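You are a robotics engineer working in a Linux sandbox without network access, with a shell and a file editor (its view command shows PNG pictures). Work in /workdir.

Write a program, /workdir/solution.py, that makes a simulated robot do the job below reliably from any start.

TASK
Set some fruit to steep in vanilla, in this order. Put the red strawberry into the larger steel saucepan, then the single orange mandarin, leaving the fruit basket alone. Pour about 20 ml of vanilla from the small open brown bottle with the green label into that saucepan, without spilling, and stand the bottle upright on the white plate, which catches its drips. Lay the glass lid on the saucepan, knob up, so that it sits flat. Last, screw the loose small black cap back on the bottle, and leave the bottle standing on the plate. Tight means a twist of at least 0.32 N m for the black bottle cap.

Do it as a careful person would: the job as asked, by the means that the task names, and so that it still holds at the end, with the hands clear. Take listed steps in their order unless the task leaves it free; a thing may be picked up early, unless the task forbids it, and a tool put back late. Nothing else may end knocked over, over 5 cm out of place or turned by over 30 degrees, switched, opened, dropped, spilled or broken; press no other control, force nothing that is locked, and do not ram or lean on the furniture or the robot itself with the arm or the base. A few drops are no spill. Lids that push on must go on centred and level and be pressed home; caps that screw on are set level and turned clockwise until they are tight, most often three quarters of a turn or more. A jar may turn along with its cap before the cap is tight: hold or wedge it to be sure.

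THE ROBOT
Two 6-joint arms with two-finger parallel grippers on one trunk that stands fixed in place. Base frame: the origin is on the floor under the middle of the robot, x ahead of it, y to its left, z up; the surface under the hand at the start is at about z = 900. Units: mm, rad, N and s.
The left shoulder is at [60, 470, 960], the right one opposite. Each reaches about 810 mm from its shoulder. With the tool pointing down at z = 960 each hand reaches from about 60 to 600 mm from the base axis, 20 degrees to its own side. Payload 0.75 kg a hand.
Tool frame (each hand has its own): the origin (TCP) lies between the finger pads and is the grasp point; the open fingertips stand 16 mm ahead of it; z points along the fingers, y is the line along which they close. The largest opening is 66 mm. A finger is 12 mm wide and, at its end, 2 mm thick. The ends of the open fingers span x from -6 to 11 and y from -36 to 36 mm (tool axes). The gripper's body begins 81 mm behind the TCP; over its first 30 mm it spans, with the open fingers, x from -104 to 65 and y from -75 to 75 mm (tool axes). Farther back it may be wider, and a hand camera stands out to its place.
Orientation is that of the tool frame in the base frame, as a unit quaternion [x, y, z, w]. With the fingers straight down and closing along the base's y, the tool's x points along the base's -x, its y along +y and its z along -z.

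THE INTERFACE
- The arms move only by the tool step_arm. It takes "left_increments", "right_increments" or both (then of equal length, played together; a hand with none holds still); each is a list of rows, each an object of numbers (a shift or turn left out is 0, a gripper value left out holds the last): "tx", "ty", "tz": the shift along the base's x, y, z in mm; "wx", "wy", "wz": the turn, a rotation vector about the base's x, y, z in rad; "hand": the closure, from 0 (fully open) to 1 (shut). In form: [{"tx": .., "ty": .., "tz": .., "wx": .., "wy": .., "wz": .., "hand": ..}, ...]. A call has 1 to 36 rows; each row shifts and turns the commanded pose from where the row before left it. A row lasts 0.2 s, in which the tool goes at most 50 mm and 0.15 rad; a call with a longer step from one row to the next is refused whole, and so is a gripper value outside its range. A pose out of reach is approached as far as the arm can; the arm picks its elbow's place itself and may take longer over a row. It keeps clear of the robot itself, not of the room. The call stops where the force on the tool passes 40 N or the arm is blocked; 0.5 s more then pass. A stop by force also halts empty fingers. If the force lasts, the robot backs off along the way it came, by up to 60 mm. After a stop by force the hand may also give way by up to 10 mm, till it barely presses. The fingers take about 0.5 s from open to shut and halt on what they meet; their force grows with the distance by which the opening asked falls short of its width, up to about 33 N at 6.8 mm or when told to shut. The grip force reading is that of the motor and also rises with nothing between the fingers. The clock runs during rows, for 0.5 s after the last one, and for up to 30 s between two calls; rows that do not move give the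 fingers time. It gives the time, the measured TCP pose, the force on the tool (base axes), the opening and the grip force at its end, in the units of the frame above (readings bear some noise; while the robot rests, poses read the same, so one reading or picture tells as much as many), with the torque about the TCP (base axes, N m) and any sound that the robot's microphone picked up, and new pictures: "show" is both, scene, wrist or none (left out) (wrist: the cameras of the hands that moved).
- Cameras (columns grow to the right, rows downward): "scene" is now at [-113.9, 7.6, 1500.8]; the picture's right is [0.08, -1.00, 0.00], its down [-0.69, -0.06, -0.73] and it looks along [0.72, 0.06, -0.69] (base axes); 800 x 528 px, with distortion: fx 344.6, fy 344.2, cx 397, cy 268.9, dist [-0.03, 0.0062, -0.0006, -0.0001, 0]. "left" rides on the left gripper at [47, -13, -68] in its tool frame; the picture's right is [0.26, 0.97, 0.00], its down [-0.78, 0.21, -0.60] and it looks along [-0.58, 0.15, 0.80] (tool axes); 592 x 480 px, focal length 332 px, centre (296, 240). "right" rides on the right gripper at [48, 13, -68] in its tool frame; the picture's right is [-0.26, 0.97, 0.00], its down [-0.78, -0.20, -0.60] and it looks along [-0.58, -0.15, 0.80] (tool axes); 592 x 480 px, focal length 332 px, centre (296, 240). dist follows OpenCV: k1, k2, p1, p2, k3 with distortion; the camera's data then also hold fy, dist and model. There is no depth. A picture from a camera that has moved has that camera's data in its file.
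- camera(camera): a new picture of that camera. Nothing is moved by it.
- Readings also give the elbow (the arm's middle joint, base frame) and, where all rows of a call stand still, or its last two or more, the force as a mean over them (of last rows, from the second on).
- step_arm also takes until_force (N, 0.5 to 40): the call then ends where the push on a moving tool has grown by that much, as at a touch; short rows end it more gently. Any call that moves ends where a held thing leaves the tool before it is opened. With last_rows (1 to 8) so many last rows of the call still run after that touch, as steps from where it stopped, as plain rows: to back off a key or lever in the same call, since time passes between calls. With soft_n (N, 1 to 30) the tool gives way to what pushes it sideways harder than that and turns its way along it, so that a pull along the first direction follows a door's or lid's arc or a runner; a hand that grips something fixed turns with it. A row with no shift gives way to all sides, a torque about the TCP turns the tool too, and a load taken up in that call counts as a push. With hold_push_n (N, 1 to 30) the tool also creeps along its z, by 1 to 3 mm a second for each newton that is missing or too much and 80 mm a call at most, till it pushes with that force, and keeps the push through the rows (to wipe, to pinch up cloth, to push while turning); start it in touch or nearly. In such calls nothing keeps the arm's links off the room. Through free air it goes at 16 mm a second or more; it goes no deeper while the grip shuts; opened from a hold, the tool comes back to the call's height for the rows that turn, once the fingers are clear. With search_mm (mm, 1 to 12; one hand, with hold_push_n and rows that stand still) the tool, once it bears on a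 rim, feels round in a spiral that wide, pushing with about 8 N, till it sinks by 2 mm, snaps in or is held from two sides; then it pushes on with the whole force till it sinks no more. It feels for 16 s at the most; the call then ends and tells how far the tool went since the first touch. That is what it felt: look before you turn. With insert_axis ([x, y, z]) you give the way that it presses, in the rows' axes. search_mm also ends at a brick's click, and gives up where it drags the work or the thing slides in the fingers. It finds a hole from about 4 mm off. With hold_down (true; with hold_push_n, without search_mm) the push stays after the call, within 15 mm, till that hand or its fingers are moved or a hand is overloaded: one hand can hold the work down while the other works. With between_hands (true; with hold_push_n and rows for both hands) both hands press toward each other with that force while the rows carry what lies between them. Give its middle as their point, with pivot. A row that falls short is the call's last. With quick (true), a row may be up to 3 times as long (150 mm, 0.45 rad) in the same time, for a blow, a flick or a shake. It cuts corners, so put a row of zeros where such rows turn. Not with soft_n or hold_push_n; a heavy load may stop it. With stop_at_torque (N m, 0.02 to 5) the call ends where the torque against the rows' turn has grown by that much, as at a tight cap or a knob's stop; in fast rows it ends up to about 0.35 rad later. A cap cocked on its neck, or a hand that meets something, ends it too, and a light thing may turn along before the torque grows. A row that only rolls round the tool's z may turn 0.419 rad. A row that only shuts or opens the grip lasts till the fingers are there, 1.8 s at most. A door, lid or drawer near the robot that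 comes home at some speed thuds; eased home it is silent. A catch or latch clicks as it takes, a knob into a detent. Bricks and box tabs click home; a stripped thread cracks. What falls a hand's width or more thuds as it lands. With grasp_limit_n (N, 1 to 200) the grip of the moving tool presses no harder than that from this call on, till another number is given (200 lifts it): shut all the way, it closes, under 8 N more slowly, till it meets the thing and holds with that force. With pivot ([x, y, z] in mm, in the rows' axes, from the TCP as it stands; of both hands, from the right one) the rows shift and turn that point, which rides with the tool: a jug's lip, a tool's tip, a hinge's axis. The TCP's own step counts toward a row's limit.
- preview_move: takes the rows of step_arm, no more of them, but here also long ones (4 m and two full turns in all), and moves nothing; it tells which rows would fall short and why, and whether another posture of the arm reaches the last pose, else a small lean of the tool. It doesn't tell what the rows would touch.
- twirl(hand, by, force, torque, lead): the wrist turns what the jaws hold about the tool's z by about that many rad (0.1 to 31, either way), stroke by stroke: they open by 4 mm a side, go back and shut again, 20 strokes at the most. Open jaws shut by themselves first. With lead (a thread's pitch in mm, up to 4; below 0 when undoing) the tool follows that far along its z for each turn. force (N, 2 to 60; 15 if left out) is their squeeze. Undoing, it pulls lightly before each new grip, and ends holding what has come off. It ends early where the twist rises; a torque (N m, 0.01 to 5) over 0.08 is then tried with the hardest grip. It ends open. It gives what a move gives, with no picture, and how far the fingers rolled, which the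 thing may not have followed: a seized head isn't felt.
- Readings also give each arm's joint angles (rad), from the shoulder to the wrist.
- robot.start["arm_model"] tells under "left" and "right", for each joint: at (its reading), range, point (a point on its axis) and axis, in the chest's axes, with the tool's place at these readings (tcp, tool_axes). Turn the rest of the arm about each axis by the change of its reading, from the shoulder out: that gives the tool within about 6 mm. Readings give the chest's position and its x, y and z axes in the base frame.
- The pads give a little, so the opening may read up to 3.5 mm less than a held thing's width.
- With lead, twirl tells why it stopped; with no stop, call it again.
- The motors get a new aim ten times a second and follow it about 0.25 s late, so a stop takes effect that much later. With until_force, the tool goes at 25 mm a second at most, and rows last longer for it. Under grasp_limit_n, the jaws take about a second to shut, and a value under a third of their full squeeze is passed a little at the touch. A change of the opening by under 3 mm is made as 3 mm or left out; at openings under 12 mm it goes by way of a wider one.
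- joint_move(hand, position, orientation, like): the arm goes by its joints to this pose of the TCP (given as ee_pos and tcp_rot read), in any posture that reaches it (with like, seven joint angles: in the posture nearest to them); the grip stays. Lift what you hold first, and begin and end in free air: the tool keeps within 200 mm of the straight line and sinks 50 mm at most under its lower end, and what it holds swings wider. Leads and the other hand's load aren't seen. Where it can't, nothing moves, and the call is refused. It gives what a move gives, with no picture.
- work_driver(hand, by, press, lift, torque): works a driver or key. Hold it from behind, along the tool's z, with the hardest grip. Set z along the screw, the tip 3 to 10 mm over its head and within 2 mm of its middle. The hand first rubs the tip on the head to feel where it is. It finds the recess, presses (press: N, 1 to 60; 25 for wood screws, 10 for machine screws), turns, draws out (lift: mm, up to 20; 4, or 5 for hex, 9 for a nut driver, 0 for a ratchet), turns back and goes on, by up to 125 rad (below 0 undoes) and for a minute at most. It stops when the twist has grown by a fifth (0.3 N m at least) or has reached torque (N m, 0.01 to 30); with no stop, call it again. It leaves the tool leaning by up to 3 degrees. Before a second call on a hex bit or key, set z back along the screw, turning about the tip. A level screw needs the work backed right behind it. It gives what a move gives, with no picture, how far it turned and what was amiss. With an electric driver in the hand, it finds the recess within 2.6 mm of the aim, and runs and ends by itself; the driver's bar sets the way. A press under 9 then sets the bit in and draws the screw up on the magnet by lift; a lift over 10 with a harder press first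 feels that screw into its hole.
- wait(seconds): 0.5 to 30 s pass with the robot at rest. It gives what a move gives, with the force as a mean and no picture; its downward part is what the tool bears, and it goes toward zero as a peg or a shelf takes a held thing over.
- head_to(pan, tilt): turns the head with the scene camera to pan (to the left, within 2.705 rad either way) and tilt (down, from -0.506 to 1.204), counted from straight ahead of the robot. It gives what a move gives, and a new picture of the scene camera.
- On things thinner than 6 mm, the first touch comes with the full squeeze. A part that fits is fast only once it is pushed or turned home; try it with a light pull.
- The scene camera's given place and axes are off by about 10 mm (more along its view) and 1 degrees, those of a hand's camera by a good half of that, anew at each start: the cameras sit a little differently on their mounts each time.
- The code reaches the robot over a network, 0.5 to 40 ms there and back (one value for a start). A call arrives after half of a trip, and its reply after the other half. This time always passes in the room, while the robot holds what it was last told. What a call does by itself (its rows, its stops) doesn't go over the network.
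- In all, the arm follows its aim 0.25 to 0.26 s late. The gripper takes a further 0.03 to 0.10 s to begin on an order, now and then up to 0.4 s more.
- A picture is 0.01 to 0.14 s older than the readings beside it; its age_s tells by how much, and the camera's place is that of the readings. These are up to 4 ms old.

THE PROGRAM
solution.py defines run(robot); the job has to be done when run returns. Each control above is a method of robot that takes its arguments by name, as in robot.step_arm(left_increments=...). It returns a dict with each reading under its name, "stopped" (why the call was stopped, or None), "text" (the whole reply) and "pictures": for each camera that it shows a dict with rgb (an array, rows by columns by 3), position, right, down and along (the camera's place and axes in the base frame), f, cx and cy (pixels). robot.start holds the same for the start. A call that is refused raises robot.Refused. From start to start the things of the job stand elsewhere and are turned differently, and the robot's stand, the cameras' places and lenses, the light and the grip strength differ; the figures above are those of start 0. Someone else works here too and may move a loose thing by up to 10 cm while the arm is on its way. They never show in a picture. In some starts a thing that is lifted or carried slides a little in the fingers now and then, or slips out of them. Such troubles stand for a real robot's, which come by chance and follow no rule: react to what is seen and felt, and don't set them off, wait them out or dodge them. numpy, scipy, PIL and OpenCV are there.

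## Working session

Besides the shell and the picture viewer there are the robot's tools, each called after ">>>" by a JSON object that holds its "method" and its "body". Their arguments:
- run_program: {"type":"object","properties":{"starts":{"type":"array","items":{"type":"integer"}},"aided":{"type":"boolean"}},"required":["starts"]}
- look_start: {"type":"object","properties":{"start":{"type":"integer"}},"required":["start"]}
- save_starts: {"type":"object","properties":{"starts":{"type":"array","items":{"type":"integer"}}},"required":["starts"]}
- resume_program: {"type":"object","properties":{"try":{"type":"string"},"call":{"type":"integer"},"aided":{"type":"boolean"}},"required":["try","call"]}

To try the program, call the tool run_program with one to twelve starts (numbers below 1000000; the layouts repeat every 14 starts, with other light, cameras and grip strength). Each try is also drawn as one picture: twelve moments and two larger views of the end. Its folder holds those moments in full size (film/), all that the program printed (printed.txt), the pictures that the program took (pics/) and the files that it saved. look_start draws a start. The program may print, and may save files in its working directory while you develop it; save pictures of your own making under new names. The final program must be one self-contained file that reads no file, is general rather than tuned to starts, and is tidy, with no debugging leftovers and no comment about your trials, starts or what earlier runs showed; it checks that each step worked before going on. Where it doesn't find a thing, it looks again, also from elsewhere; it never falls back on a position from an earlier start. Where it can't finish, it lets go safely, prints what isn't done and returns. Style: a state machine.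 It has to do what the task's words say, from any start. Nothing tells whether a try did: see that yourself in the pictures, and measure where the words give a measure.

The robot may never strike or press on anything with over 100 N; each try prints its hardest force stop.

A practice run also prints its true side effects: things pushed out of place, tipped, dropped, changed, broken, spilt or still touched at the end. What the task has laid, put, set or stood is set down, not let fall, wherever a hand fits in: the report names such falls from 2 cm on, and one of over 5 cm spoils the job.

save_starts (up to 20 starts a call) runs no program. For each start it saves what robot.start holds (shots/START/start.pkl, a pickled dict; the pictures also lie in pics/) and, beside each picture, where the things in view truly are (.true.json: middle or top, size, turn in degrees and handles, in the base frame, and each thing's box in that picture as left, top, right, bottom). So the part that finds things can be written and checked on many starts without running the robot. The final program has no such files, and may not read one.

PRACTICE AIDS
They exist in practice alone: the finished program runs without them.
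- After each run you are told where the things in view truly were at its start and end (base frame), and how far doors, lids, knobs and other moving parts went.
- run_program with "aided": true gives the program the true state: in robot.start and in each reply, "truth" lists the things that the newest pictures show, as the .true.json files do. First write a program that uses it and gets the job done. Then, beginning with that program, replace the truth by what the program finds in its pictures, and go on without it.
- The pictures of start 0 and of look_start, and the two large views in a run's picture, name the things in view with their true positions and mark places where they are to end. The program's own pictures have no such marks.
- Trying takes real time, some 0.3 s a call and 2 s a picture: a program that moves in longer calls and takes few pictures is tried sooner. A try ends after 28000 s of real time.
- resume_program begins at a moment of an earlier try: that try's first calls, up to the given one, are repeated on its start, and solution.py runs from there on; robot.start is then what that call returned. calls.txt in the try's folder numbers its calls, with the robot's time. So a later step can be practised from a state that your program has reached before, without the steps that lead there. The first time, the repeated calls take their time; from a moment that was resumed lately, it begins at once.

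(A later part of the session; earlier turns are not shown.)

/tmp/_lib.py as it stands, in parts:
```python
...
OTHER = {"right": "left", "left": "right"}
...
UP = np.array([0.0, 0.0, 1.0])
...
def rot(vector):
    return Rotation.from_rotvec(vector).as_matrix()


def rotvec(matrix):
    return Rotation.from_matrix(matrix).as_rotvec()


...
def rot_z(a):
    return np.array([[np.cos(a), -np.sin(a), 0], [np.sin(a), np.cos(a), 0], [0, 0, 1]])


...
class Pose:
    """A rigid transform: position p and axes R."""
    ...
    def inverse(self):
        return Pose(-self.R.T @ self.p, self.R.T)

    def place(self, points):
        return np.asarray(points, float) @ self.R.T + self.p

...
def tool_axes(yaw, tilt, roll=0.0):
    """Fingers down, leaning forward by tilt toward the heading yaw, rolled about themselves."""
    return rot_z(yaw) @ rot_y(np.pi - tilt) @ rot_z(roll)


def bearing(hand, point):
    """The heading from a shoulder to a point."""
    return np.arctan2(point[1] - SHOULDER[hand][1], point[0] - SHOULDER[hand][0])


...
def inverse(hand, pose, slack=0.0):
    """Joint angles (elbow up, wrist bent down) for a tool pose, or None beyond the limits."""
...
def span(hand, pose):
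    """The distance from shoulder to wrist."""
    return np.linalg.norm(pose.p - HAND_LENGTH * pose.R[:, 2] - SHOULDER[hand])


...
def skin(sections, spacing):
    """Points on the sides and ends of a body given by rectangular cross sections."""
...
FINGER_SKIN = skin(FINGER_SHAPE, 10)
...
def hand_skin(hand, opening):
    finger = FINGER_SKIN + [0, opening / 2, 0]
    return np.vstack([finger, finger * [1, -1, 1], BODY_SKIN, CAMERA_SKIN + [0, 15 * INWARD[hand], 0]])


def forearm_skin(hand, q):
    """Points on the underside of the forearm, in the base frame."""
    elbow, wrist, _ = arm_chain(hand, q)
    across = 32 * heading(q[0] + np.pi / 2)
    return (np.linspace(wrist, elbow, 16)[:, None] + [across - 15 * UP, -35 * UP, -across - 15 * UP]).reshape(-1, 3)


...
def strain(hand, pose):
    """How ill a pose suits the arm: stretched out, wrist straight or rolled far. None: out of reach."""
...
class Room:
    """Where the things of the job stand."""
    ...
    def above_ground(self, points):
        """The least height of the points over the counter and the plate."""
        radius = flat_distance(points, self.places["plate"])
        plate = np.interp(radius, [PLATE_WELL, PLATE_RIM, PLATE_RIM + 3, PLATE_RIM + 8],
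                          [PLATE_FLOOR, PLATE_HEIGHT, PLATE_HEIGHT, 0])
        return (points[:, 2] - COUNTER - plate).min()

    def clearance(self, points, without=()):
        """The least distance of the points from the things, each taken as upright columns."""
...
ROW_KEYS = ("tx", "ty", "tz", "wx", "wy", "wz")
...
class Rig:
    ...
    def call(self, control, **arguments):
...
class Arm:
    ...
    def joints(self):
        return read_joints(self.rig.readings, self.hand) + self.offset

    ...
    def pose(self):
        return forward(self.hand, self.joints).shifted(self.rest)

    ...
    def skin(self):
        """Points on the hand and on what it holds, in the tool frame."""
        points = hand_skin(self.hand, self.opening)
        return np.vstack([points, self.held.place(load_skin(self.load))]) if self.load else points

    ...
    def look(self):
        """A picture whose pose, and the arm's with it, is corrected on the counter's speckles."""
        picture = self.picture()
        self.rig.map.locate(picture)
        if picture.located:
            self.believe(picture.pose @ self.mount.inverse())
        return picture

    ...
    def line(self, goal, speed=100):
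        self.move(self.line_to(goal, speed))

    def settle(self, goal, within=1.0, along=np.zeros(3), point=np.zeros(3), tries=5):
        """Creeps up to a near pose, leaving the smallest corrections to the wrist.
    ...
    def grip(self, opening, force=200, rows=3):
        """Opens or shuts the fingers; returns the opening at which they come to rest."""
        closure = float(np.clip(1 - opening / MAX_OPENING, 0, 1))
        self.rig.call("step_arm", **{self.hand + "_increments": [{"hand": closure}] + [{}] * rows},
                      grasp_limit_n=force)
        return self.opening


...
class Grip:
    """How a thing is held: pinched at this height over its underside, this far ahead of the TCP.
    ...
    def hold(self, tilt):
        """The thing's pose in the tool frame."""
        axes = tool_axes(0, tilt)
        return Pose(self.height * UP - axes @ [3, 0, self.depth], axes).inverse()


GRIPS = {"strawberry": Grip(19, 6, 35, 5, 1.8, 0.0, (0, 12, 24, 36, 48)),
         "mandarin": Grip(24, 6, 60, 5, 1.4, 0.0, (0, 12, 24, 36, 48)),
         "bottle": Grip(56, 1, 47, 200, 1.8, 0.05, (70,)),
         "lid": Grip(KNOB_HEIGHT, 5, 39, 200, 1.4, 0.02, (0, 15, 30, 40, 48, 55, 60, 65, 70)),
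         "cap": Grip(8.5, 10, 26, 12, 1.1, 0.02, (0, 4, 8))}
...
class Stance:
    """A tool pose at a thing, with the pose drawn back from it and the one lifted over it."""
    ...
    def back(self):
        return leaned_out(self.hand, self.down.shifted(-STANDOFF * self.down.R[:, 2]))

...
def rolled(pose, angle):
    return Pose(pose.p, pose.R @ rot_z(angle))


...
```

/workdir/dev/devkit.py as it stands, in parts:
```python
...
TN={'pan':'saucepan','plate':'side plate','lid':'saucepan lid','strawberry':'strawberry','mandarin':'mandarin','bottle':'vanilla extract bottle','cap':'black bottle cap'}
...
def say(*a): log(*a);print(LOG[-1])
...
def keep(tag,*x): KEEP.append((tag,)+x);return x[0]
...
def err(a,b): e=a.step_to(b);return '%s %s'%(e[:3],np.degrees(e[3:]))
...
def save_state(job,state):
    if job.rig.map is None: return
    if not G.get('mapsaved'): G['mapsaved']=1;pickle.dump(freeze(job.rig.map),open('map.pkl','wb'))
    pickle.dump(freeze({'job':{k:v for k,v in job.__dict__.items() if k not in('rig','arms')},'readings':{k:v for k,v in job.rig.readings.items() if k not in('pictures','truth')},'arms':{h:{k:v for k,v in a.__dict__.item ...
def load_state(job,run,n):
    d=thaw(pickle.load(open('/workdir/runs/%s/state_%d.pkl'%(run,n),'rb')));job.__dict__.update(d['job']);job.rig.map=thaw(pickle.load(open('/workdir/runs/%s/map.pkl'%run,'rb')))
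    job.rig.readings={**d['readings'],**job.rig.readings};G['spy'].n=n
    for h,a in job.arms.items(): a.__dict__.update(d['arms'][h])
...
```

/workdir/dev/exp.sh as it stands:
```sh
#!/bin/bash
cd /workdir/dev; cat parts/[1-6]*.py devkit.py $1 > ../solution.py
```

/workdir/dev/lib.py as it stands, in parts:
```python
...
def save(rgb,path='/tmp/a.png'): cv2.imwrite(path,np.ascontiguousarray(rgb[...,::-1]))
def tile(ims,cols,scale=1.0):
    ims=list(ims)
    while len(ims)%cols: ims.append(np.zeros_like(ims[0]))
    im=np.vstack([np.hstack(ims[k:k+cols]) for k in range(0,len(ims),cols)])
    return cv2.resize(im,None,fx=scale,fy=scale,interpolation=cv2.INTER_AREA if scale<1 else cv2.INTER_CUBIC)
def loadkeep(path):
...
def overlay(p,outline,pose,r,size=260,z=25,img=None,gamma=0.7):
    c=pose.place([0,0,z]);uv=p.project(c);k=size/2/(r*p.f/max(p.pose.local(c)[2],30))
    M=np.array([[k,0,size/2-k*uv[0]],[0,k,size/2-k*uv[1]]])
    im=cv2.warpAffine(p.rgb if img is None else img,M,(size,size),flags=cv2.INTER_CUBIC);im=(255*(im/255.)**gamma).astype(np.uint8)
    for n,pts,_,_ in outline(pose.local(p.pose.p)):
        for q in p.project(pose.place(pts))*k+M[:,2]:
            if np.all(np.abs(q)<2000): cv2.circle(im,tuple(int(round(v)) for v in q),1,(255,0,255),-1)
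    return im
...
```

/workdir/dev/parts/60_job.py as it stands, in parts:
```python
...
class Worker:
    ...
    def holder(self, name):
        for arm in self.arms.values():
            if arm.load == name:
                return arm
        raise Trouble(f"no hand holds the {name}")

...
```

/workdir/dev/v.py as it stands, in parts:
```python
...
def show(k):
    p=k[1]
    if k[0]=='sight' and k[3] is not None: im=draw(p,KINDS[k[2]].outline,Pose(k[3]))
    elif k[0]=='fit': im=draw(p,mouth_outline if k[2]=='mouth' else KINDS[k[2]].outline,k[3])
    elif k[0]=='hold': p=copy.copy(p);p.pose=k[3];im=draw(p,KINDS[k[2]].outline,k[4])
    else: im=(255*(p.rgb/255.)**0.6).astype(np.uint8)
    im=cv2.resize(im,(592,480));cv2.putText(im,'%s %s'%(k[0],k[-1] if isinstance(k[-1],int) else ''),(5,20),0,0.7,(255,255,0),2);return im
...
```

>>> {"method": "run_program", "body": {"starts": [0,1], "aided": true}}

```text
start 0: the program ran to its end; ended at 211 s after 136 calls; force stops 0; side effects: vanilla bottle is still touched; vanilla bottle/cap is still touched; picture: runs/015_start0/film.png
truly, at the start (base frame, mm): strawberry middle [351.0, -232.0, 922.0], turned 55.0 degrees; saucepan middle [693.0, 30.0, 949.0], turned 0.0 degrees; mandarin middle [563.0, 234.0, 923.0], turned -156.0 degrees; vanilla extract bottle middle [431.0, -210.0, 962.0], turned -119.0 degrees; side plate middle [395.0, -10.0, 910.0], turned -90.0 degrees; saucepan lid middle [401.0, 246.0, 929.0], turned -12.0 degrees; silicone spatula middle [430.0, 500.0, 906.0], turned -90.0 degrees; hob power key middle [644.0, 505.0, 903.0], slid to -0.0 (shut 0.0, open 2.0); ramekin middle [650.0, -410.0, 923.0], turned -90.0 degrees; hob plus key middle [644.0, 542.0, 903.0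], slid to -0.0 (shut 0.0, open 2.0); hob minus key middle [644.0, 570.0, 903.0], slid to -0.0 (shut 0.0, open 2.0)
truly, at the end (base frame, mm): strawberry middle [351.0, -232.0, 922.0], turned 55.0 degrees; saucepan middle [693.0, 30.0, 949.0], turned 0.0 degrees; vanilla extract bottle middle [372.0, -44.0, 971.0], turned -110.0 degrees; side plate middle [395.0, -10.0, 910.0], turned -90.0 degrees; saucepan lid middle [611.0, 30.0, 1016.0], turned 69.0 degrees; black bottle cap middle [361.0, -28.0, 1059.0], turned -122.0 degrees; spoon middle [690.0, -135.0, 909.0], turned 2.0 degrees; teaspoon middle [680.0, -200.0, 907.0], turned -4.0 degrees; whisk middle [730.0, -290.0, 927.0], turned 3.0 degrees
truly, parts that move: hob power key slides from 0 (shut) to 2 (open) mm: -0 at the start, -0 to -0 on the way, -0 at the end; hob plus key slides from 0 (shut) to 2 (open) mm: -0 at the start, -0 to -0 on the way, -0 at the end; hob minus key slides from 0 (shut) to 2 (open) mm: -0 at the start, -0 to -0 on the way, -0 at the end; top baking drawer slides from 0 (shut) to 380 (open) mm: 0 at the start, 0 to 0 on the way, 0 at the end; dial turns from 0 (shut) to 355 (open) degrees: 0 at the start, 0 to 0 on the way, 0 at the end; front right ring key slides from 0 (shut) to 2 (open) mm: -0 at the start, -0 to -0 on the way, -0 at the end; second baking drawer slides from 0 (shut) to 380 (open) mm: 0 at the start, 0 to 0 on the way, 0 at the end; back right ring key slides from 0 (shut) to 2 (open) mm: -0 at the start, -0 to -0 on the way, -0 at the end
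[136 211] saved
sim 211 s, real 252 s

start 1: the program ran to its end; ended at 215 s after 142 calls; force stops 1, the hardest at 40 N; side effects: vanilla bottle is still touched; vanilla bottle/cap is still touched; picture: runs/015_start1/film.png
truly, at the start (base frame, mm): strawberry middle [339.0, -162.0, 922.0], turned 32.0 degrees; saucepan middle [714.0, 128.0, 949.0], turned -7.0 degrees; mandarin middle [580.0, 300.0, 923.0], turned -90.0 degrees; vanilla extract bottle middle [408.0, -121.0, 962.0], turned 107.0 degrees; side plate middle [373.0, 76.0, 910.0], turned 176.0 degrees; saucepan lid middle [399.0, 334.0, 929.0], turned 1.0 degrees; black bottle cap middle [321.0, 80.0, 914.0], turned 176.0 degrees
truly, at the end (base frame, mm): strawberry middle [339.0, -162.0, 922.0], turned 32.0 degrees; saucepan middle [714.0, 128.0, 949.0], turned -7.0 degrees; mandarin middle [580.0, 300.0, 923.0], turned -90.0 degrees; vanilla extract bottle middle [371.0, 76.0, 972.0], turned 96.0 degrees; side plate middle [373.0, 76.0, 910.0], turned 176.0 degrees; saucepan lid middle [632.0, 138.0, 1015.0], turned -34.0 degrees; black bottle cap middle [392.0, 79.0, 1060.0], turned 129.0 degrees; spoon middle [690.0, -35.0, 909.0], turned 2.0 degrees; teaspoon middle [680.0, -100.0, 907.0], turned -4.0 degrees; whisk middle [730.0, -190.0, 927.0], turned 3.0 degrees
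truly, parts that move: top baking drawer slides from 0 (shut) to 380 (open) mm: 0 at the start, 0 to 0 on the way, 0 at the end; dial turns from 0 (shut) to 355 (open) degrees: 0 at the start, 0 to 0 on the way, 0 at the end; hob plus key slides from 0 (shut) to 2 (open) mm: -0 at the start, -0 to -0 on the way, -0 at the end; second baking drawer slides from 0 (shut) to 380 (open) mm: 0 at the start, 0 to 0 on the way, 0 at the end
[92 145] STOP stopped in row 2 (left hand): the force on the tool passed its limit at 40 N (the readings are  spans [599, 592]
[142 215] saved
sim 215 s, real 251 s
```

```bash
cd /workdir/runs; for s in 0 1; do grep -v '^\[[0-9 ]*\]     fit' 015_start$s/log.txt | sed -n '/STATE take_lid/,$p' | cut -c1-190; echo; done
```

```text
[69 110] STATE take_lid
[72 117]   sight lid [400.2 244.7 900. ] truth ([401.0, 246.0, 929.0], 0) [1561]
[75 122]   align lid False [ 0.7 -1.4  0.2] [-0.3 -0.3 -0. ] 0.85 1.00 ([401.0, 246.0, 929.0], 0)
[77 124]   settled left [-0.6 -1.2 -0.3] [ 0.1 -0.5  0.3] 1
[79 126]   align lid False [-0.3  1.4  0.3] [ 0.1  0.1 -0. ] 0.82 1.00 ([401.0, 246.0, 929.0], 0)
[80 126]   settled left [0.1 0.  0.1] [-0.  -0.2  0.2] 1
[81 128]   took lid left w39.8 tilt 55 [ 0.6 -0.1 -0.3] [-0.  -0.2  0.2]
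[83 129]   hold lid w39.8 [-0.3  0.1  0.6] [ 0.  -0.6 -0. ] 0.78 0.77 False ([399.0, 245.0, 945.0], 1)
[83 129] STATE lay_lid
[86 135]   sight pan [608.7  28.4 900. ] truth ([693.0, 30.0, 949.0], 0) [1486]
[88 141]   lid seen [-3.2 -1.6 97.8] [-0.3  0.3  0. ] 0.81 0.58 ([607.0, 29.0, 1028.0], 1)
[91 144]   settled left [-1.  -0.4  0.9] [ 0.1 -0.4 -0.3] 2
[92 144]   lid seen [ 0.4  0.3 97.9] [-0.3  0.4  0. ] 0.77 0.58 ([611.0, 31.0, 1028.0], 1)
[93 146]   lowered lid [-1.3 -0.4 -1. ] [0.1 0.4 0.2]
[94 146]   lid seen [ 1.8 -0.4 87.2] [-0.1 -0.4  0. ] 0.79 0.58 ([612.0, 30.0, 1017.0], 0)
[97 150]   lid seen [ 1.5 -0.4 86.7] [ 0.2 -0.7  0. ] 0.92 0.71 ([611.0, 30.0, 1016.0], 0)
[97 150] STATE take_cap
[100 160]   sight cap [394.1 -62.5 906. ] truth ([395.0, -62.0, 914.0], 0) [1090]
[103 163]   align cap True [-0.2  0.3 -1.8] [-0.1  0.1  0. ] 0.96 1.00 ([395.0, -62.0, 914.0], 0)
[104 164]   settled right [-1.6  1.  -1.2] [-0.4  0.4 -0.2] 0
[106 166]   align cap False [-0.1 -0.3  1. ] [ 0.1  0.1 -0. ] 0.93 1.00 ([395.0, -62.0, 914.0], 0)
[111 171]   settled right [ 1.5 -0.6  0.5] [ 0.  -0.4  0. ] 4
[112 175]   took cap right w25.8 tilt 4 [ 1.8  0.7 -0.5] [ 0.3 -0.4 -0. ]
[114 176]   hold cap w25.8 [ 0.2 -0.1 -1.8] [ 0. -0. -0.] 1.00 0.52 False ([394.0, -61.0, 934.0], 0)
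[114 176] STATE hold_bottle
[117 184]   sight bottle [394.8   7.  906. ] truth ([396.0, 8.0, 968.0], 0) [1065]
[119 189]   align bottle False [ 0.7  2.4 -1. ] [0.6 0.5 0.3] 1.04 0.64 ([396.0, 8.0, 968.0], 0)
[122 193]   settled left [0.  2.7 1.8] [ 0.3 -0.  -0.1] 2
[124 194]   align bottle False [-0.1  1.6 -0.2] [-0.1 -0.2 -0.2] 0.94 0.48 ([396.0, 8.0, 968.0], 0)
[127 197]   settled left [ 0.4 -0.7  0.7] [-0.3 -0.5 -0.5] 3
[128 199]   took bottle left w47.5 tilt 70 [-0.8 -0.9  1.1] [-0.2 -0.5 -0.4]
[129 199]   hold bottle w47.5 [1.1 0.1 0.2] [ 0.  -0.2 -0.1] 0.84 0.63 False ([396.0, 8.0, 968.0], 0)
[129 199]   capping place [371.5 -42.2 907.5] 0.06
[131 202]   settled left [-0.9 -0.5  0.8] [-0.2  0.1 -0.5] 1
[132 204] END seat_cap
[136 211]   mouth [ 367.4  -47.9 1032.1] [0.2 0.2 1. ] 0.52 1.98 ([372.0, -44.0, 971.0], 4)
[136 211] saved

[72 116] STATE take_lid
[74 121]   sight lid [399.5 330.9 900. ] truth ([399.0, 334.0, 929.0], 0) [1602]
[77 124]   align lid True [-0.2  0.2  0.1] [ 0.1  0.  -0. ] 0.73 0.67 ([399.0, 334.0, 929.0], 0)
[78 126]   settled left [0.7 1.4 0.8] [-0.3  0.1  0. ] 0
[80 127]   align lid True [ 0.7  0.1 -0.3] [-0.1  0.1  0.1] 0.90 1.00 ([399.0, 334.0, 929.0], 0)
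[81 128]   settled left [-0.2 -0.4 -0.8] [0.1 0.3 0.4] 1
[82 129]   took lid left w40.0 tilt 40 [-0.9 -0.8 -1.3] [0.  0.5 0.4]
[84 131]   hold lid w40.0 [-1.1  0.1  0.6] [ 0.  -0.8 -0. ] 0.96 0.75 True ([395.0, 335.0, 944.0], 1)
[84 131] STATE lay_lid
[87 136]   sight pan [632.2 136.1 900. ] truth ([714.0, 128.0, 949.0], 0) [2080]
[89 141]   lid seen [  1.7   3.2 101.5] [ 0.6 -0.1  0. ] 0.83 0.63 ([633.0, 141.0, 1031.0], 1)
[92 145] STOP stopped in row 2 (left hand): the force on the tool passed its limit at 40 N (the readings are  spans [599, 592]
[96 149]   settled left [-0.4  0.2 -5.4] [-0.   0.1 -0.1] 4
[97 149]   lid seen [  1.    0.4 104.3] [-0.1 -0.4  0. ] 0.83 0.62 ([632.0, 138.0, 1034.0], 0)
[103 155]   settled left [0.4 0.3 4.3] [-0.1 -0.5  0. ] 4
[104 155]   lid seen [-0.7 -0.5 94.5] [-0.1  0.3  0. ] 0.89 0.62 ([631.0, 137.0, 1024.0], 1)
[105 157]   lowered lid [-0.9 -0.3  0.8] [-0.2  0.  -0.1]
[106 157]   lid seen [ 0.7  0.1 86.3] [ 0.2 -0.4  0. ] 0.69 0.61 ([632.0, 138.0, 1016.0], 0)
[109 161]   lid seen [ 0.8  0.2 85.9] [ 0.2 -0.4  0. ] 0.81 0.88 ([632.0, 138.0, 1015.0], 0)
[109 161] STATE take_cap
[112 170]   sight cap [323.5  75.6 906. ] truth ([321.0, 80.0, 914.0], 0) [1198]
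[115 173]   align cap True [ 0.4  0.9 -1.6] [ 0.2  0.1 -0. ] 0.91 1.00 ([321.0, 80.0, 914.0], 0)
[116 174]   settled left [ 0.8  1.8 -2.4] [ 0.1  0.2 -0.2] 0
[118 176]   align cap False [-0.8 -0.7  0.9] [-0.2  0.1  0. ] 0.93 1.00 ([321.0, 80.0, 914.0], 0)
[121 179]   settled left [-0.7 -0.4  0.5] [0.  0.  0.3] 3
[122 182]   took cap left w25.9 tilt 4 [-1.3 -0.1 -0.6] [0.1 0.2 0.4]
[124 184]   hold cap w25.9 [-0.5  0.3 -0.9] [ 0.  -0.1 -0. ] 1.00 0.61 False ([319.0, 81.0, 933.0], 0)
[124 184] STATE hold_bottle
[127 191]   sight bottle [387.8  37.8 906. ] truth ([386.0, 41.0, 968.0], 0) [1455]
[129 197]   align bottle False [1.2 0.3 0.9] [-0.6 -0.1  0.3] 0.89 0.88 ([386.0, 41.0, 968.0], 0)
[131 199]   settled right [-0.6 -1.6  1.2] [ 0.1  0.  -0.3] 1
[133 201]   align bottle False [-1.7  0.8  0.4] [0.2 0.1 0. ] 0.90 0.84 ([386.0, 41.0, 968.0], 0)
[134 202]   settled right [-0.6  0.8 -0.1] [ 0.  -0.  -0.1] 1
[135 203]   took bottle right w47.0 tilt 70 [-0.6  0.8 -0.1] [ 0.1 -0.1 -0.1]
[136 203]   hold bottle w47.0 [-0.2 -0.4 -0.2] [ 0.1  0.2 -0.1] 0.80 0.77 False ([386.0, 40.0, 968.0], 0)
[136 203]   capping place [374.6  73.  906. ] 0
[137 206]   settled right [-1.4  0.7  1.8] [ 0.2 -0.3  0.2] 0
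[138 207] END seat_cap
[142 215]   mouth [ 372.8   72.4 1033.9] [-2.5 -0.7  2.9] 0.50 2.00 ([371.0, 76.0, 972.0], 1)
[142 215] saved
```

```bash
cd /workdir/dev; cat > t17.py <<'E'
from v import *
ims=[]
for r in ('015_start0','015_start1'):
    K=loadkeep('/workdir/runs/%s/keep.pkl'%r)
    for k in K:
        if k[0]=='fit' and k[2]=='mouth':
            ims.append(cv2.resize(show(k),(370,300)));ims.append(overlay(k[1],mouth_outline,k[3],20,300,0))
save(np.vstack([np.hstack(ims[:4]),np.hstack(ims[4:])]))
E
python t17.py; ls ../runs/015_start0 ../runs/015_start1 | grep state | tr '\n' ' '
```

```text
state_114.pkl state_132.pkl state_136.pkl state_43.pkl state_56.pkl state_69.pkl state_83.pkl state_97.pkl state_109.pkl state_124.pkl state_138.pkl state_142.pkl state_43.pkl state_60.pkl state_72.pkl state_84.pkl 
```

View /tmp/a.png

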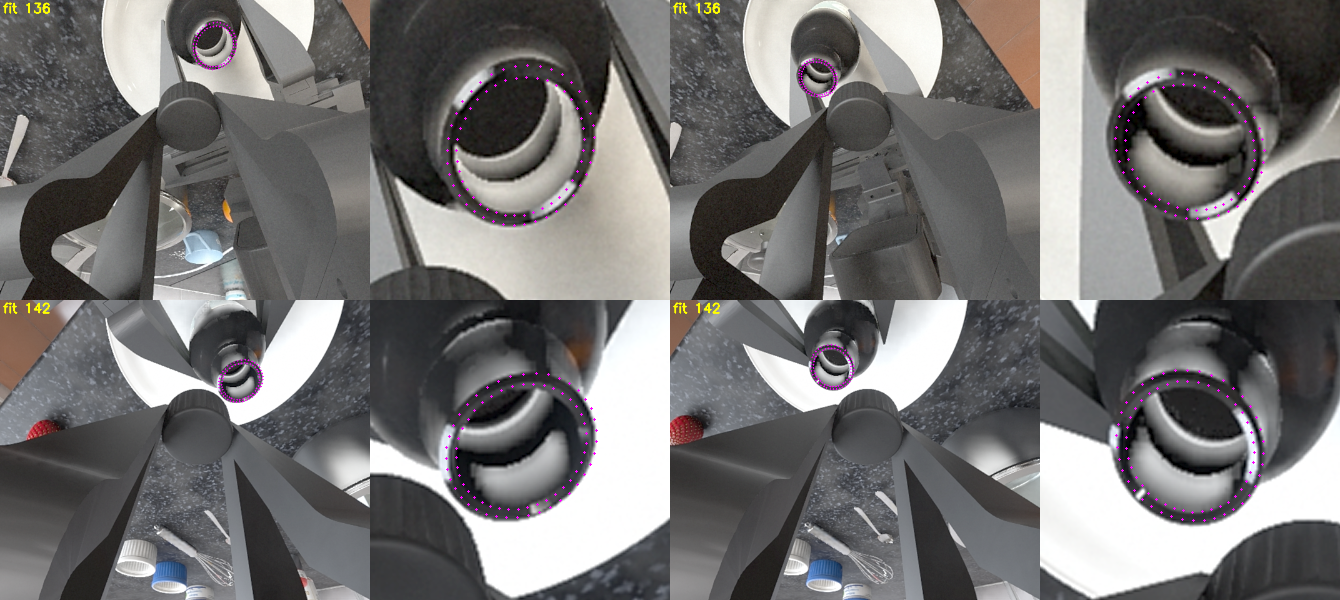

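```bash
cd /workdir/dev; tail -3 ../runs/015_start0/calls.txt | cut -c1-200; head -3 ../runs/015_start0/calls.txt | cut -c1-200
cat > e11.py <<'E'
def body(job,spy):
    run,n=('015_start0',136) if abs(spy.start['time']-211)<2 else ('015_start1',142)
    load_state(job,run,n)
    capper=job.holder('cap');holder=job.arms[OTHER[capper.hand]]
    def rel(tag):
        spy.camera(camera=capper.hand)
        c,b=spy.truth[TN['cap']],spy.truth[TN['bottle']]
        say(tag,'cap-bottle',np.array(c['centre'])-b['centre'],'tilts',c.get('tilt'),b.get('tilt'),'yaws',c['yaw'],b['yaw'],'bz',b['centre'][2],'capper',(capper.pose@capper.held).p-mouth.p,'q5 %.2f w %.1f'%(capper.joints[5],capper.opening),spy.last[capper.hand+'_moment'])
    mouth=job.mouth
    axis=mouth.R[:,2]
    yaw=bearing(capper.hand,mouth.p)
    R=rot(np.cross(UP,axis))@rot_z(yaw)
    def tool(h,held): return Pose(mouth.p+h*axis,R)@held.inverse()
    held=capper.held
    held=Pose(held.p,held.R@rot_z(-rotvec((tool_axes(0,0)@held.R))[2]))
    capper.line(tool(12,held),40)
    capper.settle(tool(6,held),within=1,along=axis,point=held.p)
    p=capper.look();keep('pic',p,spy.n);say('located',p.located)
    capper.settle(tool(5,held),within=0.6,along=axis,point=held.p)
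    rel('hover')
    for h in (-4,-10,-16):
        capper.line(tool(h,held),15);rel('down %d'%h)
    keep('pic',capper.look(),spy.n);keep('pic',holder.look(),spy.n)
    depth=((capper.pose@capper.held).p-mouth.p)@axis
    capper.grip(36);capper.load=None;rel('open')
    coax=Pose(tool_axes(0,0).T@-(np.array([0,0,8.5])-tool_axes(0,0)@[0,0,10.]),tool_axes(0,0).T)
    coax=Pose(8.5*UP-tool_axes(0,0)@[0,0,10.],tool_axes(0,0)).inverse()
    capper.held=coax
    capper.settle(tool(depth,coax),within=0.8,point=coax.p);rel('coax')
    keep('pic',capper.look(),spy.n);keep('pic',holder.look(),spy.n)
    save_state(job,'')
    for k in range(3):
        r=job.rig.call('twirl',hand=capper.hand,by=4.0,force=15,torque=0.42,lead=3.0);print([l for l in r['text'].split('\n') if not l.startswith(('left_','right_','chest','head'))],[k for k in r if not k.startswith(('left_','right_'))]);rel('twirled')
        keep('pic',holder.look(),spy.n)
E
./exp.sh e11.py
```

```text
134 209.5 s camera
135 211.4 s step_arm
136 211.4 s camera
1 3.4 s step_arm
2 4.7 s step_arm
3 4.7 s camera
```

>>> {"method": "resume_program", "body": {"try": "015_start1", "call": 142, "aided": true}}

```text
start 1: the program ran to its end; ended at 292 s after 31 calls; force stops 1, the hardest at 40 N; side effects: vanilla bottle is still touched; vanilla bottle/cap is still touched; picture: runs/016_start1/film.png
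truly, at the start (base frame, mm): strawberry middle [339.0, -162.0, 922.0], turned 32.0 degrees; saucepan middle [714.0, 128.0, 949.0], turned -7.0 degrees; mandarin middle [580.0, 300.0, 923.0], turned -90.0 degrees; vanilla extract bottle middle [408.0, -121.0, 962.0], turned 107.0 degrees; side plate middle [373.0, 76.0, 910.0], turned 176.0 degrees; saucepan lid middle [399.0, 334.0, 929.0], turned 1.0 degrees; black bottle cap middle [321.0, 80.0, 914.0], turned 176.0 degrees
truly, at the end (base frame, mm): strawberry middle [339.0, -162.0, 922.0], turned 32.0 degrees; saucepan middle [714.0, 128.0, 949.0], turned -7.0 degrees; mandarin middle [580.0, 300.0, 923.0], turned -90.0 degrees; vanilla extract bottle middle [370.0, 76.0, 979.0], turned 96.0 degrees; side plate middle [373.0, 76.0, 910.0], turned 176.0 degrees; saucepan lid middle [632.0, 138.0, 1015.0], turned -34.0 degrees; black bottle cap middle [367.0, 74.0, 1037.0], turned -25.0 degrees; spoon middle [690.0, -35.0, 909.0], turned 2.0 degrees; teaspoon middle [680.0, -100.0, 907.0], turned -4.0 degrees; whisk middle [730.0, -190.0, 927.0], turned 3.0 degrees
truly, parts that move: top baking drawer slides from 0 (shut) to 380 (open) mm: 0 at the start, 0 to 0 on the way, 0 at the end; dial turns from 0 (shut) to 355 (open) degrees: 0 at the start, 0 to 0 on the way, 0 at the end; hob minus key slides from 0 (shut) to 2 (open) mm: -0 at the start, -0 to -0 on the way, -0 at the end; second baking drawer slides from 0 (shut) to 380 (open) mm: 0 at the start, 0 to 0 on the way, 0 at the end; back right ring key slides from 0 (shut) to 2 (open) mm: -0 at the start, -0 to -0 on the way, -0 at the end
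[145 217] located True
[146 217] hover cap-bottle [-1.  0. 78.] tilts 0 1 yaws 129.0 96.0 bz 973.0 capper [-0.2  0.2  8.2] q5 -0.00 w 25.9 [-0.02, 0.04, 0.02]
[148 219] down -4 cap-bottle [-2. -1. 70.] tilts 0 1 yaws 128.0 96.0 bz 972.0 capper [-1.2 -0.9  0.2] q5 0.00 w 25.9 [0.3, 0.32, -0.03]
[150 221] down -10 cap-bottle [ 0.  0. 66.] tilts 1 1 yaws 129.0 96.0 bz 972.0 capper [-0.6  0.1 -4. ] q5 0.00 w 25.9 [0.29, 0.33, -0.06]
[152 223] down -16 cap-bottle [ 1. -1. 60.] tilts 1 1 yaws 129.0 96.0 bz 968.0 capper [  0.9  -1.2 -14.2] q5 -0.00 w 25.9 [-0.25, -0.13, -0.07]
[156 225] open cap-bottle [ 0. -1. 60.] tilts 1 1 yaws 129.0 96.0 bz 971.0 capper [  0.4  -1.  -26.4] q5 -0.00 w 35.9 [-0.29, -0.07, 0.02]
[162 230] coax cap-bottle [ 0. -1. 60.] tilts 1 1 yaws 129.0 96.0 bz 972.0 capper [ -0.2  -0.  -15.1] q5 0.00 w 35.9 [-0.35, -0.13, -0.05]
[165 243] STOP the twist at the wrist rose to the torque asked for spans [600, 573]
['time: 242.6', 'stops so far: 1, the hardest at 40 N', 'fingers rolled: 0.384', 'strokes: 2', 'stopped: the twist at the wrist rose to the torque asked for'] ['stopped', 'text', 'time', 'chest position', 'chest axes', 'head pan, tilt', 'stops so far', 'fingers rolled', 'strokes', 'truth', 'pictures']
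[166 243] twirled cap-bottle [ 0.  0. 59.] tilts 0 0 yaws 86.0 96.0 bz 973.0 capper [ -8.8  -7.1 -10. ] q5 0.80 w 39.7 [0.2, 0.38, 0.01]
[168 270] STOP the arm has no room for the strokes spans [599, 581]
['time: 270.2', 'stops so far: 1, the hardest at 40 N', 'fingers rolled: 1.972', 'strokes: 5', 'stopped: the arm has no room for the strokes'] ['stopped', 'text', 'time', 'chest position', 'chest axes', 'head pan, tilt', 'stops so far', 'fingers rolled', 'strokes', 'truth', 'pictures']
[169 270] twirled cap-bottle [-2. -2. 58.] tilts 3 2 yaws -25.0 95.0 bz 977.0 capper [ -3.2  -0.4 -15.1] q5 3.09 w 25.7 [0.16, 0.11, 0.03]
[171 292] STOP the arm has no room for the strokes spans [600, 580]
['time: 292.4', 'stops so far: 1, the hardest at 40 N', 'fingers rolled: 0.052', 'strokes: 3', 'stopped: the arm has no room for the strokes'] ['stopped', 'text', 'time', 'chest position', 'chest axes', 'head pan, tilt', 'stops so far', 'fingers rolled', 'strokes', 'truth', 'pictures']
[172 292] twirled cap-bottle [-3. -2. 58.] tilts 3 3 yaws -25.0 96.0 bz 979.0 capper [ -3.7  -0.7 -17.7] q5 3.09 w 24.8 [0.11, 0.1, 0.07]
sim 292 s, real 135 s
```

```bash
cd /workdir/dev; cat > t17.py <<'E'
from v import *
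import sys
K=loadkeep('/workdir/runs/%s/keep.pkl'%sys.argv[1])
save(tile([show(k) for k in K if k[0]=='pic'],4,0.6))
E
python t17.py 016_start1; ls ../runs/016_start1 ../runs/016_start1/film
```

```text
../runs/016_start1:
calls.txt
film
film.png
keep.pkl
log.txt
map.pkl
pics
printed.txt
solution.py
state_164.pkl

../runs/016_start1/film:
00_0s.png
01_20s.png
02_37s.png
03_71s.png
04_88s.png
05_109s.png
06_124s.png
07_149s.png
08_176s.png
09_213s.png
10_243s.png
11_292s.png
```

View /tmp/a.png

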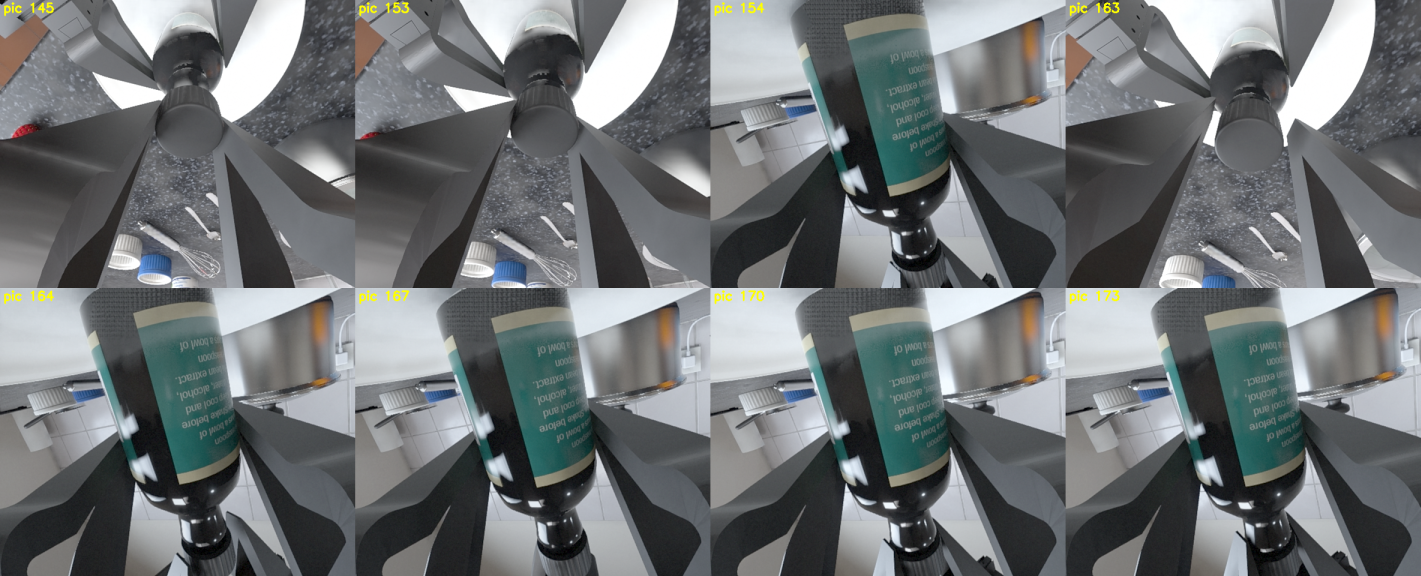

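View /workdir/runs/016_start1/film.png

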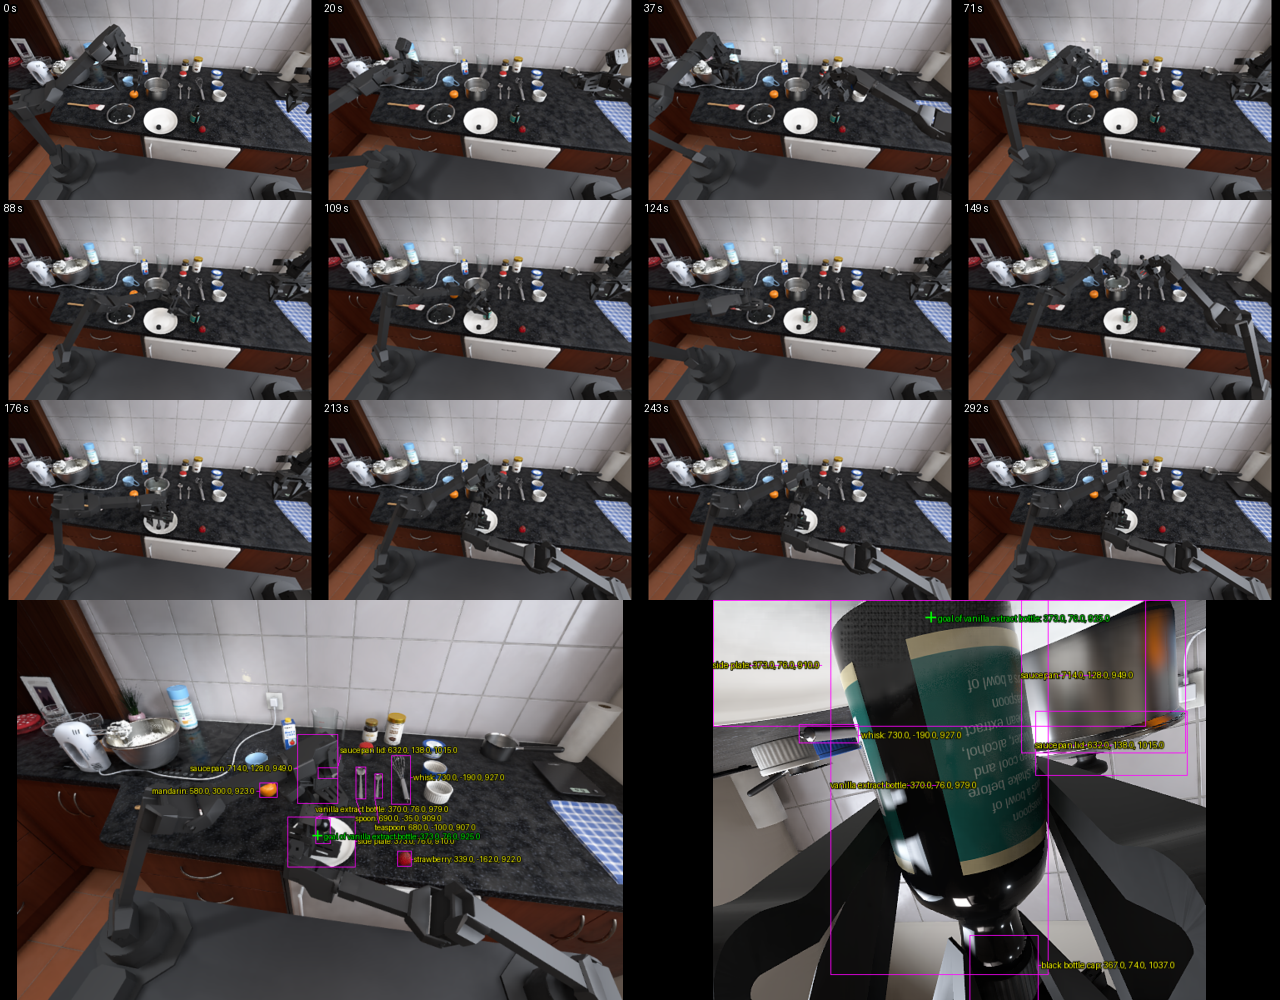

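```bash
cd /workdir/dev; cat > e12.py <<'E'
def body(job,spy):
    load_state(job,'016_start1',164)
    capper,holder=job.arms['left'],job.arms['right']
    print('holder yaw',np.degrees(np.arctan2(*holder.pose.R[1::-1,2])),holder.joints*57.3,'capper',capper.joints*57.3)
    T=cKDTree(holder.pose.place(holder.skin()))
    for a in np.arange(-3,3.1,0.5):
        r=spy.preview_move(left_increments=[dict(zip(ROW_KEYS[3:],map(float,a*capper.pose.R[:,2])))]) if a else {'text':''}
        print(a,'%.0f'%T.query(rolled(capper.pose,a).place(hand_skin('left',36)[2*len(FINGER_SKIN):]))[0].min(),r['text'][:230].replace('\n',' | '))
    for a in (0.5,0.5,0.5,-0.5,-0.5,-0.5,-0.5,-0.5,-0.5):
        p=capper.pose;h=holder.pose
        r=spy.step_arm(left_increments=[dict(zip(ROW_KEYS[3:],map(float,a/4*capper.pose.R[:,2])))]*4+[{}]*2);job.rig.readings.update(r)
        print('%.2f'%capper.joints[5],err(p,capper.pose),err(h,holder.pose),r['left_moment'],r['left_contact_force'])
E
./exp.sh e12.py
```

```text
(no output)
```

>>> {"method": "resume_program", "body": {"try": "016_start1", "call": 164, "aided": true}}

```text
start 1: the program ran to its end; ended at 246 s after 21 calls; force stops 0; side effects: vanilla bottle is still touched; picture: runs/017_start1/film.png
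truly, at the start (base frame, mm): strawberry middle [339.0, -162.0, 922.0], turned 32.0 degrees; saucepan middle [714.0, 128.0, 949.0], turned -7.0 degrees; mandarin middle [580.0, 300.0, 923.0], turned -90.0 degrees; vanilla extract bottle middle [408.0, -121.0, 962.0], turned 107.0 degrees; side plate middle [373.0, 76.0, 910.0], turned 176.0 degrees; saucepan lid middle [399.0, 334.0, 929.0], turned 1.0 degrees; black bottle cap middle [321.0, 80.0, 914.0], turned 176.0 degrees
truly, at the end (base frame, mm): strawberry middle [339.0, -162.0, 922.0], turned 32.0 degrees; saucepan middle [714.0, 128.0, 949.0], turned -7.0 degrees; mandarin middle [580.0, 300.0, 923.0], turned -90.0 degrees; vanilla extract bottle middle [352.0, 88.0, 970.0], turned 102.0 degrees; side plate middle [373.0, 76.0, 910.0], turned 176.0 degrees; saucepan lid middle [632.0, 138.0, 1015.0], turned -34.0 degrees; black bottle cap middle [349.0, 96.0, 1029.0], turned 134.0 degrees; spoon middle [690.0, -35.0, 909.0], turned 2.0 degrees; teaspoon middle [680.0, -100.0, 907.0], turned -4.0 degrees; whisk middle [730.0, -190.0, 927.0], turned 3.0 degrees
holder yaw -10.90965872452078 [ 77.3  63.   27.8 -70.   88.1  90.9] capper [-51.8  31.   49.2   0.1  98.6   0.1]
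-3.0 5 every row is in reach
-2.5 3 every row is in reach
-2.0 2 every row is in reach
-1.5 8 every row is in reach
-1.0 10 every row is in reach
-0.5 5 every row is in reach
0.0 5 
0.5 4 every row is in reach
1.0 4 every row is in reach
1.5 3 every row is in reach
2.0 17 every row is in reach
2.5 18 every row is in reach
3.0 14 every row is in reach
0.45 [-3.8 -5.7 -0.2] [ -0.5  -0.2 -26.4] [-5.6  3.1 -0.4] [-2.4  0.6  1.5] [0.41, -0.19, 0.81] [-14.2, 11.5, -9.0]
[178 234] STOP stopped in row 6 (left hand): the arm was blocked (hand on the other arm); the commanded pose i spans [600, 574]
0.81 [-11.3 -12.4   0.3] [ -1.8  -0.1 -22.1] [-9.5  7.3 -1.8] [-5.6  0.8  3.7] [0.44, 0.12, 0.14] [-2.3, 0.7, -0.6]
1.32 [-3.5 -4.   1.3] [ -1.5  -1.4 -28.9] [-1.5  1.5  0.2] [-1.3  0.1  0.8] [1.0, 0.59, 0.39] [8.0, -14.5, 10.1]
0.84 [ 1.9  3.2 -0.9] [ 1.4  1.8 27.2] [-0.1 -0.2 -0.2] [ 1.1 -0.1 -0.5] [-0.34, -0.28, 0.03] [-9.6, 12.9, -7.2]
0.34 [0.6 1.2 2.5] [ 1.1  1.5 28.5] [-0.1  0.  -0.4] [ 0.1  0.1 -0. ] [-0.42, -0.2, -0.05] [-15.2, 21.2, -11.2]
-0.16 [-0.5 -0.4  1.1] [ 0.8  1.3 28.9] [ 0.6 -0.3  0. ] [-0.   0.  -0.1] [-0.14, -0.05, -0.03] [-11.3, 16.7, -8.9]
-0.66 [ 1.8  1.3 -0.2] [ 1.1  0.8 28.5] [-1.7  0.9  0. ] [-0.2  0.   0.3] [-0.35, -0.26, -0.11] [-13.5, 19.4, -10.7]
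-1.17 [-1.9 -1.8 -0.4] [ 0.5  0.7 28.6] [-0.1 -0.4  0. ] [ 0.1 -0.  -0.1] [0.34, 0.27, -0.08] [6.4, -6.6, 6.9]
-1.67 [ 0.1 -0.3  0.2] [ 0.7  0.3 28.6] [0. 0. 0.] [ 0.1 -0.  -0. ] [0.41, 0.2, -0.03] [3.1, -1.8, 4.7]
sim 246 s, real 22 s
```

```bash
cd /workdir/dev; cat > t18.py <<'E'
from lib import *
room=Room();room.places={k:np.array(v,float) for k,v in {'plate':(373.8,73,900),'pan':(632.5,136.4,900),'lid':(632,136,987),'strawberry':(340,-165,900),'mandarin':(580,298.6,900),'bottle':(387.8,37.8,906)}.items()}
held=GRIPS['bottle'].hold(np.radians(70));hand='right';place=room.places['bottle'];hp=hand_skin(hand,66)
for turn in np.arange(-1.35,1.4,0.15):
    s=Stance(hand,place,bearing(hand,place)+turn,held);c=strain(hand,s.down)
    if c is None: continue
    pts=s.down.place(hp);q=inverse(hand,s.down)
    print('%.2f strain %.2f span %.0f q3 %.2f q4 %.2f'%(turn,c,span(hand,s.down),q[3],q[4]),'ground %.0f'%room.above_ground(pts[hp[:,2]<-60]),'clear %.0f'%room.clearance(np.vstack([pts,s.back.place(hp),forearm_skin(hand,q)]),['bottle']),strain(hand,s.back))
for tilt,h,d in ((70,56,1),(70,54,7),(75,61,7),(78,64,7),(75,61,10)):
    g=Grip(h,d,47,200,1,0,(tilt,));H=Pose([0,0,906])@g.hold(np.radians(tilt)).inverse();P=H.place(hand_skin('right',47));T=cKDTree(P)
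    print(tilt,h,d,'low %.0f'%P[:,2].min(),[int(T.query(Pose([0,0,906+113.8-2+8.5+11],tool_axes(np.pi,0,a)).place(hand_skin('left',36)[2*len(FINGER_SKIN):]))[0].min()) for a in np.arange(-3,3.1,0.3)])
E
python t18.py
```

```text
-1.35 strain 0.83 span 597 q3 -1.22 q4 1.64 ground 20 clear 138 0.951224143256558
-1.20 strain 0.00 span 569 q3 -1.24 q4 1.44 ground 18 clear 133 0.0
-1.05 strain 0.00 span 541 q3 -1.30 q4 1.27 ground 15 clear 118 0.0
-0.90 strain 0.00 span 515 q3 -1.38 q4 1.10 ground 13 clear 104 0.0
-0.75 strain 0.00 span 490 q3 -1.48 q4 0.93 ground 10 clear 92 0.0
-0.60 strain 0.00 span 468 q3 -1.62 q4 0.77 ground 10 clear 80 0.0
-0.45 strain 0.00 span 449 q3 -1.80 q4 0.61 ground 16 clear 68 0.0
-0.30 strain 0.31 span 435 q3 -2.06 q4 0.46 ground 19 clear 57 0.17378279260766383
-0.15 strain 1.27 span 426 q3 -2.48 q4 0.34 ground 19 clear 53 1.1314506491315972
0.15 strain 1.27 span 426 q3 2.48 q4 0.34 ground 31 clear 42 1.1314506491316103
0.30 strain 0.31 span 435 q3 2.06 q4 0.46 ground 31 clear 32 0.1737827926076685
0.45 strain 0.00 span 449 q3 1.80 q4 0.61 ground 31 clear 30 0.0
0.60 strain 0.00 span 468 q3 1.62 q4 0.77 ground 31 clear 31 0.0
0.75 strain 0.00 span 490 q3 1.48 q4 0.93 ground 31 clear 44 0.0
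0.90 strain 0.00 span 515 q3 1.38 q4 1.10 ground 31 clear 54 0.0
1.05 strain 0.00 span 541 q3 1.30 q4 1.27 ground 31 clear 61 0.0
1.20 strain 0.00 span 569 q3 1.24 q4 1.44 ground 31 clear 74 0.0
1.35 strain 0.83 span 597 q3 1.22 q4 1.64 ground 31 clear 74 0.9512241432565154
70 56 1 low 931 [11, 8, 10, 4, 5, 2, 2, 2, 17, 21, 22, 21, 17, 2, 2, 2, 5, 4, 15, 18, 13]
70 54 7 low 931 [14, 12, 15, 8, 8, 7, 4, 7, 20, 20, 20, 20, 20, 7, 4, 7, 8, 8, 17, 22, 16]
75 61 7 low 929 [22, 21, 23, 15, 15, 15, 12, 15, 27, 23, 23, 23, 27, 15, 12, 15, 15, 15, 24, 30, 25]
78 64 7 low 926 [28, 26, 29, 20, 20, 20, 18, 20, 34, 28, 29, 28, 34, 20, 18, 20, 20, 20, 29, 36, 31]
75 61 10 low 929 [24, 22, 24, 16, 16, 16, 14, 16, 28, 23, 23, 23, 28, 16, 14, 16, 16, 16, 25, 32, 26]
```

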